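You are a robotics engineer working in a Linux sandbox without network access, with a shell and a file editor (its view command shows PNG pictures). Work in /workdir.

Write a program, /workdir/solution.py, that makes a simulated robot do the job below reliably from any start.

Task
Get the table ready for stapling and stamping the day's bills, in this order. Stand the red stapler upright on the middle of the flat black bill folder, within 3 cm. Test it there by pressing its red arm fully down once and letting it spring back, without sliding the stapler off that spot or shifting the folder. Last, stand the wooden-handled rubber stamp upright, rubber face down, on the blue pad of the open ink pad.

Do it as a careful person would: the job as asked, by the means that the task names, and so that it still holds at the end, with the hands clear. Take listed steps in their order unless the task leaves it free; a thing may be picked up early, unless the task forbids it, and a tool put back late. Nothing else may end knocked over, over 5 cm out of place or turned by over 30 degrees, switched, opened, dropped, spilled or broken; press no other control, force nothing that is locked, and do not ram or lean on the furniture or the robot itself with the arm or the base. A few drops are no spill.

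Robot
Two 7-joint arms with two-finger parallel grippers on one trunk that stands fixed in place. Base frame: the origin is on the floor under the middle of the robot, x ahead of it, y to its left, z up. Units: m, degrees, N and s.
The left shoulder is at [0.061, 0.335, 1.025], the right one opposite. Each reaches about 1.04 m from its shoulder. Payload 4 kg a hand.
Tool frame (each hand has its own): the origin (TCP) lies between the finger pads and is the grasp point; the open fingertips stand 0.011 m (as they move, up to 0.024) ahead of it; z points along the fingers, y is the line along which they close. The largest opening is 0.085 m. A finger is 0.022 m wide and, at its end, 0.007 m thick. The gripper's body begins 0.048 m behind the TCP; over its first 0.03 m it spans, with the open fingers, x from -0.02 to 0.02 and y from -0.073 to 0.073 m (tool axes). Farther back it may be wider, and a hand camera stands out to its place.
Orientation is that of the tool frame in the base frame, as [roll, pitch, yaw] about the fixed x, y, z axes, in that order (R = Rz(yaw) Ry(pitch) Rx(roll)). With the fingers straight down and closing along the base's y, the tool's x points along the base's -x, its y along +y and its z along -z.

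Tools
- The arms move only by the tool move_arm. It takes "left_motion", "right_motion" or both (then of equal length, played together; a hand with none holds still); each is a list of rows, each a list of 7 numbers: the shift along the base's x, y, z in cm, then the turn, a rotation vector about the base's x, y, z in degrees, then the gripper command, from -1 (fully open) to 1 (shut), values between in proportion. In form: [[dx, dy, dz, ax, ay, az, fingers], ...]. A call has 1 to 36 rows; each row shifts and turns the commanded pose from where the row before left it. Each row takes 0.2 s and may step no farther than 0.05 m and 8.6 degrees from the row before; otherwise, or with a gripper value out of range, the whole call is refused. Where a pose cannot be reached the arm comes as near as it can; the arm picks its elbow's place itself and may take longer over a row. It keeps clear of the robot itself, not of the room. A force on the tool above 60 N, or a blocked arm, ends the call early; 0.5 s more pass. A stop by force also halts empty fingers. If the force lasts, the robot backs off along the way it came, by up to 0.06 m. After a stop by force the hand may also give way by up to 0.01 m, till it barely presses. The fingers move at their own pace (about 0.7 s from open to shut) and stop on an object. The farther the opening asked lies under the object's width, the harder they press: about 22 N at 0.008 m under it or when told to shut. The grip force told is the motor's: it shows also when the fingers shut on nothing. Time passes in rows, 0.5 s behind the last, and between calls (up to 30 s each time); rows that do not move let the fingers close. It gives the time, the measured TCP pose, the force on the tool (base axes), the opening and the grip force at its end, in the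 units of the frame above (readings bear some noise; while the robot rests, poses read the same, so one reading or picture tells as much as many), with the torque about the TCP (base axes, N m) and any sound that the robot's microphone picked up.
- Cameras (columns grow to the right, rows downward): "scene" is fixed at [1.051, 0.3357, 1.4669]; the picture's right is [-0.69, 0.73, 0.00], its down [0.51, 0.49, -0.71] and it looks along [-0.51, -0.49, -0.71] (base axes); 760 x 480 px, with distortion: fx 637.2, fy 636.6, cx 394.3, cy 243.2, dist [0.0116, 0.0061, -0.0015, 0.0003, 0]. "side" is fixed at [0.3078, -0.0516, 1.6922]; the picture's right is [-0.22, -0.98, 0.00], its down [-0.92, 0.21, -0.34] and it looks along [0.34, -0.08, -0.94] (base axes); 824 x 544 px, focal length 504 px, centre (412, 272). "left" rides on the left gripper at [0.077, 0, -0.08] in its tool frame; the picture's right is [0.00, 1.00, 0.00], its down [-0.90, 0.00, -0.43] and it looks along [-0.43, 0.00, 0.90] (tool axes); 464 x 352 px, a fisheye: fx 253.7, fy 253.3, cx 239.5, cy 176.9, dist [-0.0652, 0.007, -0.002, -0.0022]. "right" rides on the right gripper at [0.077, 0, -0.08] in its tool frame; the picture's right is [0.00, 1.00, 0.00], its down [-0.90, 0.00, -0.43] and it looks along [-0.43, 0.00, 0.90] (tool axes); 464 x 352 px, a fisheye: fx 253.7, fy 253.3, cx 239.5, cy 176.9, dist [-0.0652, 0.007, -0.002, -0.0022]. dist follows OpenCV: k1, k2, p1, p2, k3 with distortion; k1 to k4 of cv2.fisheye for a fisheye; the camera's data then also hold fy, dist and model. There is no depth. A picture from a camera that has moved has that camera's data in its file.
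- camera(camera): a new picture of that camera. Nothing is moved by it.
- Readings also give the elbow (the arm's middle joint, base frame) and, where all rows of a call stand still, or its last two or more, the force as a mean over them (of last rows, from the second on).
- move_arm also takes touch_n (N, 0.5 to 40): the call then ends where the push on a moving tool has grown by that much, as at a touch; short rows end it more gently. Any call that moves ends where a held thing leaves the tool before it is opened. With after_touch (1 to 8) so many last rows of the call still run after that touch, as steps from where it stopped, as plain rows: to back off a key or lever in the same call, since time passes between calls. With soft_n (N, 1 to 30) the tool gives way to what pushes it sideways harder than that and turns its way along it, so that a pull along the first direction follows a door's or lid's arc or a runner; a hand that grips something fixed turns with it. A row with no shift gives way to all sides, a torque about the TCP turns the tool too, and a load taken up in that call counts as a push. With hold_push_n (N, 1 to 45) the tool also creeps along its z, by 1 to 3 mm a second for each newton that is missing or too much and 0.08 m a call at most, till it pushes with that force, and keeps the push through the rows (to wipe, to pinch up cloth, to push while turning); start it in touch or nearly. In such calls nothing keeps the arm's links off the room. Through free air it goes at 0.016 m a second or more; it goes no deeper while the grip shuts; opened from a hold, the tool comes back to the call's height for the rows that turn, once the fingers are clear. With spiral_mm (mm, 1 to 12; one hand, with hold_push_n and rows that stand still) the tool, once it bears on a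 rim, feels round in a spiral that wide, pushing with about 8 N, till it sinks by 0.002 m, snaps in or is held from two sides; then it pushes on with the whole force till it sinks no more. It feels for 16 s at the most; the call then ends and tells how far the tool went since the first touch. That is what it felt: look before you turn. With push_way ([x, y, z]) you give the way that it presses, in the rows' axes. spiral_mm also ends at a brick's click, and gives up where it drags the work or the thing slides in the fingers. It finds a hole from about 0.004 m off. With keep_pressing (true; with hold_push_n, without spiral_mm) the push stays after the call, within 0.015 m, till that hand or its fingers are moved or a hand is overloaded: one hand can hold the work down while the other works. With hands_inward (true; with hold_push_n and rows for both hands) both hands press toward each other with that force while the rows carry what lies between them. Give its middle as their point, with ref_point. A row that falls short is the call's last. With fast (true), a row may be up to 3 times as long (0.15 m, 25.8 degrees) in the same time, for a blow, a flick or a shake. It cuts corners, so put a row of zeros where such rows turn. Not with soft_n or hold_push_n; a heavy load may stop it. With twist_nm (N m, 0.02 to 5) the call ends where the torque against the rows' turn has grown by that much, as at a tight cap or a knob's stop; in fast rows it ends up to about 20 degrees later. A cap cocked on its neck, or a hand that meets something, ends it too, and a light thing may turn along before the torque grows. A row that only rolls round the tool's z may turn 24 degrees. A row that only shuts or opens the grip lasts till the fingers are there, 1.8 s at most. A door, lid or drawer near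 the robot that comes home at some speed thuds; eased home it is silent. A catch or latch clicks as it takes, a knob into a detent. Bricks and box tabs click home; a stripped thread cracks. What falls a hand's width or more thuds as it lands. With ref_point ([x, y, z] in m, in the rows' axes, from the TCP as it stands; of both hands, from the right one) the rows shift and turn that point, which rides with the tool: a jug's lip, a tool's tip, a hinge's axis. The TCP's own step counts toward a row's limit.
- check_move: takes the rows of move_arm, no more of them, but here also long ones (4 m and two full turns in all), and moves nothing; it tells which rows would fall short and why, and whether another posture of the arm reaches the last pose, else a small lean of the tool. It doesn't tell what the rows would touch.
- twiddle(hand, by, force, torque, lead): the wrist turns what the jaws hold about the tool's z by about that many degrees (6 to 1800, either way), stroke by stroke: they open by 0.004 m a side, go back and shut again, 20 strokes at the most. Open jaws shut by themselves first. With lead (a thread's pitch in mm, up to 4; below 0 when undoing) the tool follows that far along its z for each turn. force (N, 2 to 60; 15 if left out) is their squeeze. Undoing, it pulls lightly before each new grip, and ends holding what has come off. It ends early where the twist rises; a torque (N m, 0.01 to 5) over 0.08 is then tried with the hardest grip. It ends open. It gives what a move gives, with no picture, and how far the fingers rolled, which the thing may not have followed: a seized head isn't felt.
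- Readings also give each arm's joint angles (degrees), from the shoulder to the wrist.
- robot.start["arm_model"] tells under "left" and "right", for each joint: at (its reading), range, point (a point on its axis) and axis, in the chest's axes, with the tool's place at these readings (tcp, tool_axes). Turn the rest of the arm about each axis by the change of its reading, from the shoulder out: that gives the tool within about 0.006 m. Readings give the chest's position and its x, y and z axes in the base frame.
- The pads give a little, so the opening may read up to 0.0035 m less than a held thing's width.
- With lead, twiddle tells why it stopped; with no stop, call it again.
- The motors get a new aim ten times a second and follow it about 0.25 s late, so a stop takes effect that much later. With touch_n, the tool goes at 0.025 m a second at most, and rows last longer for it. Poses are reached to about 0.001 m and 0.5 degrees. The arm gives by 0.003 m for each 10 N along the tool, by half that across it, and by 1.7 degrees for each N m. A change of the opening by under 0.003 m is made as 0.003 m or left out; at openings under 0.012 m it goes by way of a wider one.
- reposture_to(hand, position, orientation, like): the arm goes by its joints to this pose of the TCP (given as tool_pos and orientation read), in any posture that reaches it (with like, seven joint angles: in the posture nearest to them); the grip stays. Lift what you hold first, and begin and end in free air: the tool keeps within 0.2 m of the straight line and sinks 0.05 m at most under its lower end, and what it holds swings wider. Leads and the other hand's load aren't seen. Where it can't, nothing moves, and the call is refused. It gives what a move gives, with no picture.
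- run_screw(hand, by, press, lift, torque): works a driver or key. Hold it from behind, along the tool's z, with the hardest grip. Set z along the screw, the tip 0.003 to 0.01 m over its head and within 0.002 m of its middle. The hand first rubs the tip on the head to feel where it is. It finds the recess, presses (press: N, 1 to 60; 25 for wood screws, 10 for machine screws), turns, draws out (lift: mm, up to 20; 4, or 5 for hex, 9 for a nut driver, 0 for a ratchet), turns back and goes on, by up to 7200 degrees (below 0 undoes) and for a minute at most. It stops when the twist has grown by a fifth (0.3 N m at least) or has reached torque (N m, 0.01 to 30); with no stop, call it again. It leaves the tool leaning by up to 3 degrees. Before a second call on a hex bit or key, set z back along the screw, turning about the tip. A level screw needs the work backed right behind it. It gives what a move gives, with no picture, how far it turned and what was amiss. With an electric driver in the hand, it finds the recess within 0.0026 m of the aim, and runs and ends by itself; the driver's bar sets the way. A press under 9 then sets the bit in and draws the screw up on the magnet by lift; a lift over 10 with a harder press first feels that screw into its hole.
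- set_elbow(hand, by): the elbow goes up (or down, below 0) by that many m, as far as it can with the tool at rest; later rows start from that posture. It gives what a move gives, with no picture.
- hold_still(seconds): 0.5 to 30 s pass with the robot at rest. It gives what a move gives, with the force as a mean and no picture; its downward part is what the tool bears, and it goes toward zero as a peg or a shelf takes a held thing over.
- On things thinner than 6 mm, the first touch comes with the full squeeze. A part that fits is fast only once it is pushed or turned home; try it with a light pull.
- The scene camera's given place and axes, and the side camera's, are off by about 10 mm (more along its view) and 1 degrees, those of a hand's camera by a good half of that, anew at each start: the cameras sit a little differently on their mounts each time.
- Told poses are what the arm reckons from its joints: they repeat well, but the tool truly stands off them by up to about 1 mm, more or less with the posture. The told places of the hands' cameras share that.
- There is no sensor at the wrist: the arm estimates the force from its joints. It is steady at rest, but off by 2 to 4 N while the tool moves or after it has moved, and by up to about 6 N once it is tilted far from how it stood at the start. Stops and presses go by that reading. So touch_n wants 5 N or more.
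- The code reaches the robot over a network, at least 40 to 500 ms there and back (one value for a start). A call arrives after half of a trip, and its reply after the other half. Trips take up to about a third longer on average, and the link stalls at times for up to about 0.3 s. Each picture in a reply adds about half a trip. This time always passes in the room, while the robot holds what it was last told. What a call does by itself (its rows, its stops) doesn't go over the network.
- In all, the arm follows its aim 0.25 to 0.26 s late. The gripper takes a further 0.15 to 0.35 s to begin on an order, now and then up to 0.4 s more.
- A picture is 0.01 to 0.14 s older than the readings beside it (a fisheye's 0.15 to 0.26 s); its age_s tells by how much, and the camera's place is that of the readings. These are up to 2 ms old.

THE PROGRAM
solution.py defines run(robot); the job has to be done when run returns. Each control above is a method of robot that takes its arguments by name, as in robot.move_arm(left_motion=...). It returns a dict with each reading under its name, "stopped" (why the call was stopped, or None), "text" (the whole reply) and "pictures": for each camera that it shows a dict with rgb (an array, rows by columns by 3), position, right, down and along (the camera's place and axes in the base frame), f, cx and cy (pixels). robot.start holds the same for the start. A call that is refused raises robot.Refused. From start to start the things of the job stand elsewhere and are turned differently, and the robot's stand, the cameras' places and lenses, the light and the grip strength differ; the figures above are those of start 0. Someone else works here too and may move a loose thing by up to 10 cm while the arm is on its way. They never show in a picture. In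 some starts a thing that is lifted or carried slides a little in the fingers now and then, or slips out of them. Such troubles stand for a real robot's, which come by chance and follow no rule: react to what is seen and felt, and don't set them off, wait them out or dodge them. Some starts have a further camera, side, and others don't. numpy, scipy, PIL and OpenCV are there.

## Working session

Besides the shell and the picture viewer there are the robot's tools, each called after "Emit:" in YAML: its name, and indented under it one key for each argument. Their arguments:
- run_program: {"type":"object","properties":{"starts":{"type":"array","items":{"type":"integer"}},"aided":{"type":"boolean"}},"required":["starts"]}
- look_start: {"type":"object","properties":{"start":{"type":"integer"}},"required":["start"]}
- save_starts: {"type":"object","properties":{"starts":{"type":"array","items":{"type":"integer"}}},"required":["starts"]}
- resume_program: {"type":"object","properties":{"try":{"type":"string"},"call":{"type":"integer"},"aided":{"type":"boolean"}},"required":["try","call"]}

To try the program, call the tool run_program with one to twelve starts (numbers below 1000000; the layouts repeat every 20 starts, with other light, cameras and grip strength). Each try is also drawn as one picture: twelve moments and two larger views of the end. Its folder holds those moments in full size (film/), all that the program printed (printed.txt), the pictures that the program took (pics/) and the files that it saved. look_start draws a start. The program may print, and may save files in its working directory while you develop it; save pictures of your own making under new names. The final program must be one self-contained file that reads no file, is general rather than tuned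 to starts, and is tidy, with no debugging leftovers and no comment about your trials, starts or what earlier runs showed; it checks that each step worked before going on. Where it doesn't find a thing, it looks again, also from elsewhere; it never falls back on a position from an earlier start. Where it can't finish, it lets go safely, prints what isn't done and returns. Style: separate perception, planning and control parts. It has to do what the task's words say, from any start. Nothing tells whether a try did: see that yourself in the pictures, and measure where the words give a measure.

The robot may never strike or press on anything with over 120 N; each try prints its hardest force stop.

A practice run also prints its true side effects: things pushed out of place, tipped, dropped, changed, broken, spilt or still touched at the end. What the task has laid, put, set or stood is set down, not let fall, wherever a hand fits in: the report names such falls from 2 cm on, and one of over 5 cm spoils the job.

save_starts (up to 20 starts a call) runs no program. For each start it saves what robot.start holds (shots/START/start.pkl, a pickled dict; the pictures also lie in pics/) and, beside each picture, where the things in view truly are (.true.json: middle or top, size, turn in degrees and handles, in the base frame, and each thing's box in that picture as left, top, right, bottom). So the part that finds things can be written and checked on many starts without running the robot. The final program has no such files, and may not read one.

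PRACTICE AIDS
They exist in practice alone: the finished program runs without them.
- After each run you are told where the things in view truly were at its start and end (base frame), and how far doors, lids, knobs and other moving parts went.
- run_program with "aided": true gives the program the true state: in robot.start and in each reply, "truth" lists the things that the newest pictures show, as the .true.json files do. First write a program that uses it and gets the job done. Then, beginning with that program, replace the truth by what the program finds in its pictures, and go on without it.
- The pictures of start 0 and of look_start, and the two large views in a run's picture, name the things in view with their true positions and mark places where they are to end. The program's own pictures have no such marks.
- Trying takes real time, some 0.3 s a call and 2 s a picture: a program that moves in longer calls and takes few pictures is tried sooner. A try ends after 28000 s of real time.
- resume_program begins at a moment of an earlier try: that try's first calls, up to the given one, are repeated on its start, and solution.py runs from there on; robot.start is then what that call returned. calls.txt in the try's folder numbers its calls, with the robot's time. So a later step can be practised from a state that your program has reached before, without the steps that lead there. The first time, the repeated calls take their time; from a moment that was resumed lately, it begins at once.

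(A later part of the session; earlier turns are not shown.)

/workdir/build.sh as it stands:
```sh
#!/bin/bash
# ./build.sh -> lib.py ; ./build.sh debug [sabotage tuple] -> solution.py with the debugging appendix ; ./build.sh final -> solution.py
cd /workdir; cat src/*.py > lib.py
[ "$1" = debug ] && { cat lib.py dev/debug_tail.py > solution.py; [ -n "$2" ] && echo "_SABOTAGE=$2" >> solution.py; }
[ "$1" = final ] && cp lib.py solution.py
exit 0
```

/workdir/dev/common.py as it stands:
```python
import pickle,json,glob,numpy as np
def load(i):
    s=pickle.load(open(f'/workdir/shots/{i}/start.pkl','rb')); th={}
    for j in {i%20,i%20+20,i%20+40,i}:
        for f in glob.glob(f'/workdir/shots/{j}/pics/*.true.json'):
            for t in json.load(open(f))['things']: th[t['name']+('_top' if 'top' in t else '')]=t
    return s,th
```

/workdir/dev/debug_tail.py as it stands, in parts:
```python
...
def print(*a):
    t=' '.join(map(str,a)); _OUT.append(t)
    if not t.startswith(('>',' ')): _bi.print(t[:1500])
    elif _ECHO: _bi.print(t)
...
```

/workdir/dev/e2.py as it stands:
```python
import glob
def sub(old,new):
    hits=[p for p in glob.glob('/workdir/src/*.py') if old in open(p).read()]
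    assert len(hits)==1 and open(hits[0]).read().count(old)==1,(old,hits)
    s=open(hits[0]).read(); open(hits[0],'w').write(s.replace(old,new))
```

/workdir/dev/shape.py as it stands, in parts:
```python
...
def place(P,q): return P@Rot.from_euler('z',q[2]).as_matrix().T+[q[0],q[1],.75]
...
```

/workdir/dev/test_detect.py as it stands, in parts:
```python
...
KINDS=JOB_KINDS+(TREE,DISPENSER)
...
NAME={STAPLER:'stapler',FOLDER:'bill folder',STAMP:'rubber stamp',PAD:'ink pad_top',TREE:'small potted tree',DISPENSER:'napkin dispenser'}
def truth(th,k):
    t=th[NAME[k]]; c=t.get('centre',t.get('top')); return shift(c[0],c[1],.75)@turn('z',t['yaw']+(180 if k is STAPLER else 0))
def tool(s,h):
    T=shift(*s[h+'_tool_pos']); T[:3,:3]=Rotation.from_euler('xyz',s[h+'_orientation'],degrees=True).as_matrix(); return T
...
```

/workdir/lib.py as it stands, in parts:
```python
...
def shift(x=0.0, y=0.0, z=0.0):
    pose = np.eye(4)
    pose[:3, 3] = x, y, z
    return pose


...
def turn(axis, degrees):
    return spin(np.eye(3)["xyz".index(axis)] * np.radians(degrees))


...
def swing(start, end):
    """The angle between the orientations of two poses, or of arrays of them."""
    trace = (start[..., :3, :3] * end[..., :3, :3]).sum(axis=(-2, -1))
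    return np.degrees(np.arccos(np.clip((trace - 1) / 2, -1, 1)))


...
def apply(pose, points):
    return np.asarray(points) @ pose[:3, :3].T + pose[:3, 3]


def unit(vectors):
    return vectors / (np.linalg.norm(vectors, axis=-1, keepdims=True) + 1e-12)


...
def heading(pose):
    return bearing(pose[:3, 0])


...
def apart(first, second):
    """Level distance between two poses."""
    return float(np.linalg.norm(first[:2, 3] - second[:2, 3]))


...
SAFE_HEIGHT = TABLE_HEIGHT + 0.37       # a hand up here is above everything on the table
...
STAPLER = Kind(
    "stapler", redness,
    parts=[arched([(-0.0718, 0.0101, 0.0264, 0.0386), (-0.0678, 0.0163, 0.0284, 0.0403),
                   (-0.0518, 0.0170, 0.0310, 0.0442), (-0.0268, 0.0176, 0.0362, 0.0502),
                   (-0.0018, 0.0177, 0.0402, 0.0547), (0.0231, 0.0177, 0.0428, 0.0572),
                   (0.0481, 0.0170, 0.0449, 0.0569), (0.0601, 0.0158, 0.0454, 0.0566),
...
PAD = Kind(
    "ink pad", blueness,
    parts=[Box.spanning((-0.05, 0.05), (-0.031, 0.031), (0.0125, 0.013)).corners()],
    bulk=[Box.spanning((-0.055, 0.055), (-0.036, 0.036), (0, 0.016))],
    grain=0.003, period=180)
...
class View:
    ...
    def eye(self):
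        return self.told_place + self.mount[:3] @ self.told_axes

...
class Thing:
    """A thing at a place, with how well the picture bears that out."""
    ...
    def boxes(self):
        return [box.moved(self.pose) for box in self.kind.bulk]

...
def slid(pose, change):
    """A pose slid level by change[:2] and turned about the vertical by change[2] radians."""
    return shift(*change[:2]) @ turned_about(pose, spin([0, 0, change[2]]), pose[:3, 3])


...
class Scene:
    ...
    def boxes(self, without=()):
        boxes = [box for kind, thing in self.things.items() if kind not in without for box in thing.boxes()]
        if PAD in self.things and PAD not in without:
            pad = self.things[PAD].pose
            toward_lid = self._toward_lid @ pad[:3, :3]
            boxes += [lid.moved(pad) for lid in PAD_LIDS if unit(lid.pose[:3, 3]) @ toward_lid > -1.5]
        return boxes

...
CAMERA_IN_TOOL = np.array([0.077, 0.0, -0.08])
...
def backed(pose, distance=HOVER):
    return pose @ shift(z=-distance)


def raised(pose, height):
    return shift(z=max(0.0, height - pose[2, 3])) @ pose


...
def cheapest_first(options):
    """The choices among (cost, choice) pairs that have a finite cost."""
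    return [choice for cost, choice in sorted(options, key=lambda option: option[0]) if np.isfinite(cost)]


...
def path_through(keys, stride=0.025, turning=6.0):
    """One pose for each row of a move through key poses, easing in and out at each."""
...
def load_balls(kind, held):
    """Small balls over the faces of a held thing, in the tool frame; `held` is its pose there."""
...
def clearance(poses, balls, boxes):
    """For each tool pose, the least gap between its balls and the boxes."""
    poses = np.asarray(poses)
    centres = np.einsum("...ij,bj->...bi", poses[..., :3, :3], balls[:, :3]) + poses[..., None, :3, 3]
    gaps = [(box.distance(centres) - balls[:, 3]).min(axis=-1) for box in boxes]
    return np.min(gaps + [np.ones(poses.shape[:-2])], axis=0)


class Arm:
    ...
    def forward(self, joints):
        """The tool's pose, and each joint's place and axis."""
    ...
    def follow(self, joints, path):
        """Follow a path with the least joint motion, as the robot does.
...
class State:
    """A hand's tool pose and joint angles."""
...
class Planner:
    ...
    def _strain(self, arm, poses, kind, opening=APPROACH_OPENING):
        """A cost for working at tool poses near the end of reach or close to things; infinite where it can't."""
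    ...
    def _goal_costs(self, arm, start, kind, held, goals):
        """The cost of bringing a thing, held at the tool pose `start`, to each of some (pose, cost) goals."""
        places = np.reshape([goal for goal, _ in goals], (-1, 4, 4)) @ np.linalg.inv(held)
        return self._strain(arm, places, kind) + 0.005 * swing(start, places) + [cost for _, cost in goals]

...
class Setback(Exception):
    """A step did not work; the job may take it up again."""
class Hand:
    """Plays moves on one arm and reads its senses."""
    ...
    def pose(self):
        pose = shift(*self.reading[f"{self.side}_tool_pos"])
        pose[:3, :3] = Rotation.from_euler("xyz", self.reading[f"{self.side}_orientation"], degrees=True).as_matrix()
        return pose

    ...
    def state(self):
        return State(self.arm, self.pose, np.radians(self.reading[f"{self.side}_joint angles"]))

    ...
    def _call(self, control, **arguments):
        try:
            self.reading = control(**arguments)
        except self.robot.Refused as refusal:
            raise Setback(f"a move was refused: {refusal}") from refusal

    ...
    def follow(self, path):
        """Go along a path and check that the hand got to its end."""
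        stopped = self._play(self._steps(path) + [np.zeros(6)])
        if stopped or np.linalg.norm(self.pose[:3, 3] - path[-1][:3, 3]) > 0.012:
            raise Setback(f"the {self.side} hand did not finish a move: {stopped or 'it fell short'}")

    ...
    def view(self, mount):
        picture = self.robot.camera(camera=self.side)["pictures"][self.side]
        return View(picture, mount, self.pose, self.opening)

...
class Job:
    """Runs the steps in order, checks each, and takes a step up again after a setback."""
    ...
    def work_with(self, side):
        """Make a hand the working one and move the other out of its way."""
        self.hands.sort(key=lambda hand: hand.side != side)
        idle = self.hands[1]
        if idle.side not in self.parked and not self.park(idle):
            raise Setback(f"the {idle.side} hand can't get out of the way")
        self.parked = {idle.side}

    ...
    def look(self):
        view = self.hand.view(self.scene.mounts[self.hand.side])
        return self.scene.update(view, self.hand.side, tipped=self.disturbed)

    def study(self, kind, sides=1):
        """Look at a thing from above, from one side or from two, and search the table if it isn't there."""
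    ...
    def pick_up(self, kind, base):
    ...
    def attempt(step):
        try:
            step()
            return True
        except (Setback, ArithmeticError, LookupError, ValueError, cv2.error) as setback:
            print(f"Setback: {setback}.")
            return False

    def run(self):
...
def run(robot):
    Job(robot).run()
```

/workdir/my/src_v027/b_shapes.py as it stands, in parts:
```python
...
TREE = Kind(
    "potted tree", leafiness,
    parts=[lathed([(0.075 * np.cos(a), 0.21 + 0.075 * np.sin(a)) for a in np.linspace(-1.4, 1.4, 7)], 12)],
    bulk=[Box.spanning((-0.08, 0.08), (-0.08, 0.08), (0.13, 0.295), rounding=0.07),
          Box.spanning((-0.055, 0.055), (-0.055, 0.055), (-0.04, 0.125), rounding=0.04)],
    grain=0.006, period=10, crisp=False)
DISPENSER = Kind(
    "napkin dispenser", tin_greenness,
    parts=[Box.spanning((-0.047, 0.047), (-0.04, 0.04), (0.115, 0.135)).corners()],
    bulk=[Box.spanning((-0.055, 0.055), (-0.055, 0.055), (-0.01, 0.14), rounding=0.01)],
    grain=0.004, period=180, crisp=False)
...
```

View /workdir/runs/029_start69/film.png

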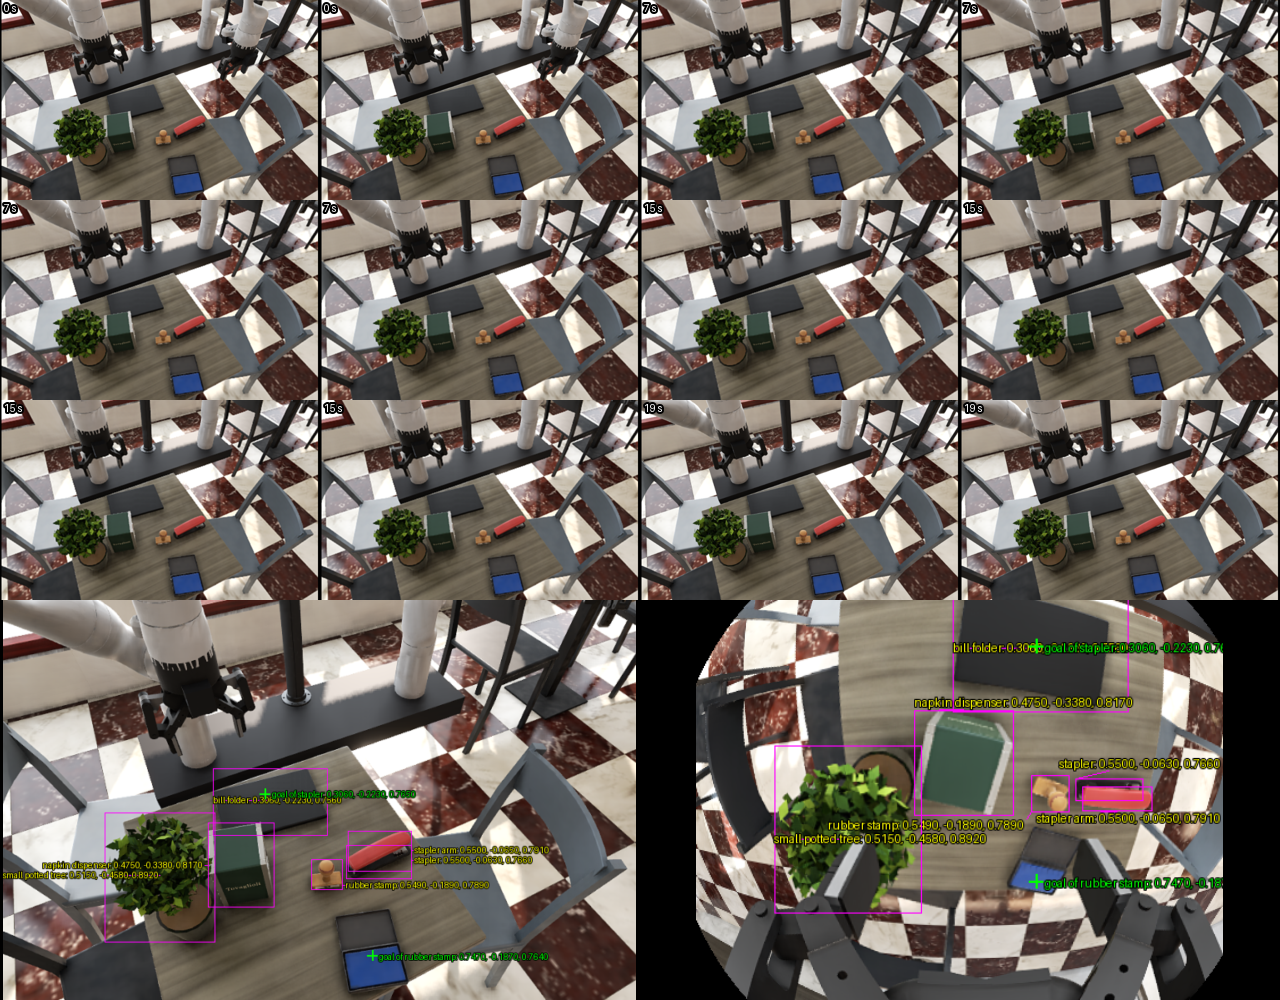

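```bash
cd /workdir && export OMP_NUM_THREADS=1 OPENBLAS_NUM_THREADS=1 && cd dev && python - <<'E'
from e2 import sub
sub('''            costs = self._strain(state.arm, picks, kind, opening) + 0.002 * swing(state.pose, picks) + 0.6 * rank
            for number in np.flatnonzero(fits & np.isfinite(costs)):
                grip, pick, cost = grips[number], picks[number], costs[number] + grips[number].cost
                at_best = cost + self._goal_costs(state.arm, pick, kind, np.linalg.inv(grip.hold), goals).min()
                options.append((at_best, (at_best, cost, state, grip, pick)))
        rehearsed = []
        for at_best, cost, state, grip, pick in cheapest_first(options)[:40]:
''','''            costs = self._strain(state.arm, picks, kind, opening) + 0.002 * swing(state.pose, picks) + 0.6 * rank
            of_hand = []
            for number in np.flatnonzero(fits & np.isfinite(costs)):
                grip, pick, cost = grips[number], picks[number], costs[number] + grips[number].cost
                goal_costs = self._goal_costs(state.arm, pick, kind, np.linalg.inv(grip.hold), goals)
                at_best = cost + goal_costs.min(initial=np.inf)
                of_hand.append((at_best, (at_best, cost, state, grip, pick)))
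            options += cheapest_first(of_hand)[:40]
        rehearsed = []
        for at_best, cost, state, grip, pick in sorted(options, key=lambda option: option[0]):
''')
sub('''SIDEWAYS_YIELD = 0.0002     # metres that a pressing hand gives way for each newton
''','''SIDEWAYS_YIELD = 0.0002     # metres that a pressing hand gives way for each newton
EASY_POSTURE = [-15, 20, -40, 85, 15, 80, 150]      # joint angles with the elbow up and the shoulder in mid range
''')
sub('''    def set_opening(self, opening):
''','''    def unwind_shoulder(self):
        """If the shoulder is twisted toward its limit, change to an easy posture, high in free air."""
        if abs(self.state.joints[0]) > np.pi / 2:
            self.follow(path_through([self.pose, raised(self.pose, SAFE_HEIGHT + 0.08)]))
            self._call(self.robot.reposture_to, hand=self.side, position=self.pose[:3, 3].tolist(),
                       orientation=list(self.reading[f"{self.side}_orientation"]), like=EASY_POSTURE)

    def set_opening(self, opening):
''')
sub('''        views = [hand.view(self.scene.mounts[hand.side]) for hand in self.hands]
        self.work_with(self.hand.side)
''','''        views = [hand.view(self.scene.mounts[hand.side]) for hand in self.hands]
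        for hand in self.hands:
            self.attempt(hand.unwind_shoulder)
        self.work_with(self.hand.side)
''')
sub('''        self.disturbed = set()      # kinds that may have tipped over
''','''        self.begun = set()          # kinds that a hand has set out to pick up
        self.disturbed = set()      # kinds that may have tipped over
''')
sub('''        if kind in self.disturbed:
            self.look()
            self.study(kind, sides=2)
        self.pick_up(kind, base)
''','''        if kind in self.begun:
            self.look()
            self.study(kind, sides=2)
        self.begun.add(kind)
        self.pick_up(kind, base)
''')
E
cd .. && ./build.sh && awk 'length>120{print FILENAME": "FNR": "length}' lib.py; cd dev; python replay161.py; python - <<'E'
import pickle,glob
L=pickle.load(open(sorted(glob.glob('/workdir/runs/024*/log.pkl'))[0],'rb'))
print(type(L[1][2]['left_orientation']),type(L[1][2]['left_orientation'][0]))
E
sed -n 1,30p test_detect.py
```

```text
[0.613 0.13  1.12 ] [0.613 0.13  1.12 ] 0.3508624662520586 [156. -39. 121.  61.   8.  78.  56.]
1.3199999999999998 43.7 {('travel', False): 23, ('travel', True): 28, ('straight', False): 5, ('straight', True): 39, ('lift', True): 23, ('carry', False): 192, ('delivery', False): 15, ('carry', True): 8, ('delivery', True): 8}
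1.3199999999999998 41.6 {('travel', False): 24, ('travel', True): 27, ('straight', False): 6, ('straight', True): 37, ('lift', True): 21, ('carry', False): 169, ('delivery', False): 13, ('carry', True): 8, ('delivery', True): 8}
[0]
<class 'list'> <class 'float'>
import sys,time; sys.path[:0]=['.','dev']
from lib import *
KINDS=JOB_KINDS+(TREE,DISPENSER)
from common import load
from multiprocessing import Pool
cv2.setNumThreads(1)
NAME={STAPLER:'stapler',FOLDER:'bill folder',STAMP:'rubber stamp',PAD:'ink pad_top',TREE:'small potted tree',DISPENSER:'napkin dispenser'}
def truth(th,k):
    t=th[NAME[k]]; c=t.get('centre',t.get('top')); return shift(c[0],c[1],.75)@turn('z',t['yaw']+(180 if k is STAPLER else 0))
def tool(s,h):
    T=shift(*s[h+'_tool_pos']); T[:3,:3]=Rotation.from_euler('xyz',s[h+'_orientation'],degrees=True).as_matrix(); return T
def one(i):
    s,th=load(i); out=[]
    for cam,p in s['pictures'].items():
        v=View(p,tool=tool(s,cam) if cam in('left','right') else None)
        for k in KINDS:
            if NAME[k] not in th: continue
            t0=time.time(); f=search(v,k); T=truth(th,k); e=trace_edges(v,k,T,.002)
            out.append((i,cam,k.name,e.shown,time.time()-t0,[(apart(g.pose,T),wrap(heading(g.pose)-heading(T),k.period),g.match,g.fit,g.shown) for g in f]))
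    return out
if __name__=='__main__':
    import pickle
    R=sum(Pool(2).map(one,range(int(sys.argv[1]),int(sys.argv[2]))),[]); pickle.dump(R,open('my/det.pkl','wb'))
    for k in KINDS:
        for cam in('scene','side','left','right'):
            r=[x for x in R if x[1]==cam and x[2]==k.name]; vis=[x for x in r if x[3]>.8]
            good=[x for x in vis if x[5] and x[5][0][0]<.035]; bad=[g for x in r for g in x[5] if g[0]>.06]
            G=np.array([x[5][0] for x in good]).reshape(-1,5)
            pc=lambda a:np.round(np.percentile(a,[0,10,50,90,100]),2) if len(a) else ''
            print(f'{k.name:16s} {cam:5s} n={len(r)} vis={len(vis)} good={len(good)} t={np.mean([x[4] for x in r]):.2f} err_mm',pc(np.round(G[:,0]*1e3)),'yawbad',(abs(G[:,1])>12).sum(),'match',pc(G[:,2]),'fit',pc(G[:,3]),'| false best',[tuple(np.round(g[2:],2).tolist()) for g in sorted(bad,key=lambda g:-g[2]-g[3])[:2]],'miss',[x[0] for x in vis if x not in good])
```

```bash
cd /workdir && export OMP_NUM_THREADS=1 OPENBLAS_NUM_THREADS=1 && cat > dev/mock_job.py <<'E'
"""The whole job on a kinematic mock-up with perfect-ish senses: finds dead ends of the planner."""
import sys,time,io,contextlib,pickle,glob,types; sys.path[:0]=['.','dev']
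from test_detect import *
import lib
STARTS=sorted(int(f.split('/')[1]) for f in glob.glob('shots/*/start.pkl'))
LAY={}
for n in STARTS:
    if n<60:
        for k in KINDS:
            th=load(n)[1]
            if NAME[k] in th: LAY.setdefault(n%20,{}).setdefault(k,truth(th,k))
class Fake:
    def __init__(s,st): s.start=st
def ik(arm,joints,path):
    lim=arm.limits; arm.limits=lim+np.radians([-5,5])
    try: r=arm.follow(joints,path)
    finally: arm.limits=lim
    return r and r[0]
class H(Hand):
    def init(s,w): s.w=w; s._pose=Hand.pose.fget(s); s._j=np.radians(s.reading[s.side+'_joint angles'])
    pose=property(lambda s:s._pose); state=property(lambda s:State(s.arm,s._pose,s._j)); opening=property(lambda s:s.asked_opening)
    def follow(s,path):
        j=ik(s.arm,s._j,path)
        if j is None: raise Setback('mock: fell short')
        s._j,s._pose=j,path[-1]
    def feel_toward(s,end,stride,force=6): s.follow(path_through([s.pose,end])); return False
    def lower_onto(s,place):
        s.follow(path_through([s.pose,place])); k,held=s.w.job.load; T=place@held; s.w.true[k]=shift(*T[:3,3])@turn('z',heading(T))
    def set_opening(s,o): s.asked_opening=o
    def holds(s,k): return True
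    def view(s,m): return types.SimpleNamespace(tool=s.pose,mount=m)
    def raise_elbow(s): pass
    def unwind_shoulder(s):
        if abs(s._j[0])>np.pi/2:
            s._j=np.radians(EASY_POSTURE); p=s.arm.forward(s._j)[0]; s._pose=raised(s._pose,SAFE_HEIGHT+.08); s._j=ik(s.arm,s._j,path_through([p,s._pose]))
    def press_stapler(s,st,touch): s.follow(path_through([s.pose,touch,backed(touch)])); return 1.0
lib.is_in_place=lambda v,t:True
def one(seed):
    rng=np.random.default_rng(seed); lay=seed%20 if seed%3 else int(rng.choice([1,6,11,14,7,0,5])); st=int(rng.choice(STARTS))
    w=types.SimpleNamespace(true=dict(LAY[lay])); j=Job(Fake(pickle.load(open(f'shots/{st}/start.pkl','rb')))); w.job=j; S=j.scene
    for h in j.hands: h.__class__=H; h.init(w)
    j.fixed_views=lambda:[]; looks=[0]; move_at=rng.choice([-1,4,5])
    def survey(views,kinds,tipped=False):
        for k in kinds:
            s=.005 if k.crisp else .01
            S.things[k]=Thing(k,slid(w.true[k],rng.normal(size=3)*[s,s,.03 if k.crisp else .1])); S._surveyed.append(S.things[k].pose[:3,3].copy())
    def update(view,side,held=None,tipped=()):
        looks[0]+=1
        if looks[0]==move_at and held is None:
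            foot=load_balls(STAPLER,np.eye(4))
            for _ in range(200):
                d=rng.uniform(.03,.1); a=rng.uniform(0,2*np.pi); T=slid(w.true[STAPLER],np.r_[d*np.cos(a),d*np.sin(a),np.radians(rng.uniform(-25,25))])
                if clearance(T,foot,S.boxes(without=(STAPLER,)))>.012: w.true[STAPLER]=T; break
        out={}
        for k in S.things:
            out[k]=None; eye=apply(view.tool,CAMERA_IN_TOOL); ray=w.true[k][:3,3]-eye
            if k is held or not k.crisp or np.linalg.norm(ray)>.38 or unit(ray)@(view.tool[:3,:3]@[-.43,0,.9])<.8: continue
            t=S.things[k]; new=slid(w.true[k],rng.normal(size=3)*[.001,.001,.01])
            if apart(t.pose,new)>.02 or t not in S._placings: t=S.things[k]=Thing(k,new,fit=.9); S._placings.append(t)
            t.pose=new; t.views.append(view); out[k]=True
            if k is PAD: S._toward_lid=3*w.true[PAD][:3,1]
        return out
    S.survey,S.update,S.find_in_hand=survey,update,lambda v,k,e:Thing(k,e)
    buf=io.StringIO(); t=time.time()
    with contextlib.redirect_stdout(buf): j.run()
    txt=buf.getvalue().strip().replace('\n',' | '); print(seed,'layout',lay,'start',st,'moved' if move_at>0 else '','%.0fs'%(time.time()-t),txt[:420],flush=True)
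if __name__=='__main__':
    Pool(2).map(one,range(int(sys.argv[1]),int(sys.argv[2])),1)
E
time timeout 550 python dev/mock_job.py 0 12
```

```text
1 layout 1 start 28 moved 1s Setback: Kind(name='potted tree', colour=<function leafiness at 0x7fd7ef10aa20>, parts=[array([[ 1.27475357e-02,  0.00000000e+00,  1.36091270e-01], |        [ 1.10396898e-02,  6.37376786e-03,  1.36091270e-01], |        [ 6.37376786e-03,  1.10396898e-02,  1.36091270e-01], |        [ 7.80561441e-19,  1.27475357e-02,  1.36091270e-01], |        [-6.37376786e-03,  1.10396898e-02,  1.36091270e-01], |        [-1.10396898e-0
2 layout 2 start 51  3s The job is done.
3 layout 0 start 5  3s The job is done.
0 layout 0 start 38 moved 8s The job is done.
4 layout 4 start 44 moved 3s The job is done.
5 layout 5 start 40 moved 4s The job is done.
6 layout 14 start 32 moved 3s The job is done.
8 layout 8 start 43  3s The job is done.
7 layout 7 start 57 moved 10s The job is done.
9 layout 11 start 53 moved 9s The job is done.
10 layout 10 start 47 moved 3s The job is done.
11 layout 11 start 8  10s The job is done.
real	0m36.177s
user	0m59.314s
sys	0m0.857s
```

```bash
cd /workdir && export OMP_NUM_THREADS=1 OPENBLAS_NUM_THREADS=1 && python - <<'E'
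s=open('dev/mock_job.py').read()
s=s.replace("class Fake:","for L_ in LAY.values(): L_.setdefault(TREE,L_[DISPENSER]@np.linalg.inv(LAY[0][DISPENSER])@LAY[0][TREE])\nclass Fake:",1)
open('dev/mock_job.py','w').write(s)
E
nohup python dev/mock_job.py 12 612 > my/mock1.txt 2>&1 &
sleep 570; wc -l my/mock1.txt; grep -v "s The job is done.$" my/mock1.txt | cut -c1-400
```

```text
162 my/mock1.txt
128 layout 8 start 43 moved 6s Setback: the stamp does not stand well on the ink pad yet. | The job is done.
155 layout 15 start 7  7s Setback: the stamp does not stand well on the ink pad yet. | The job is done.
```

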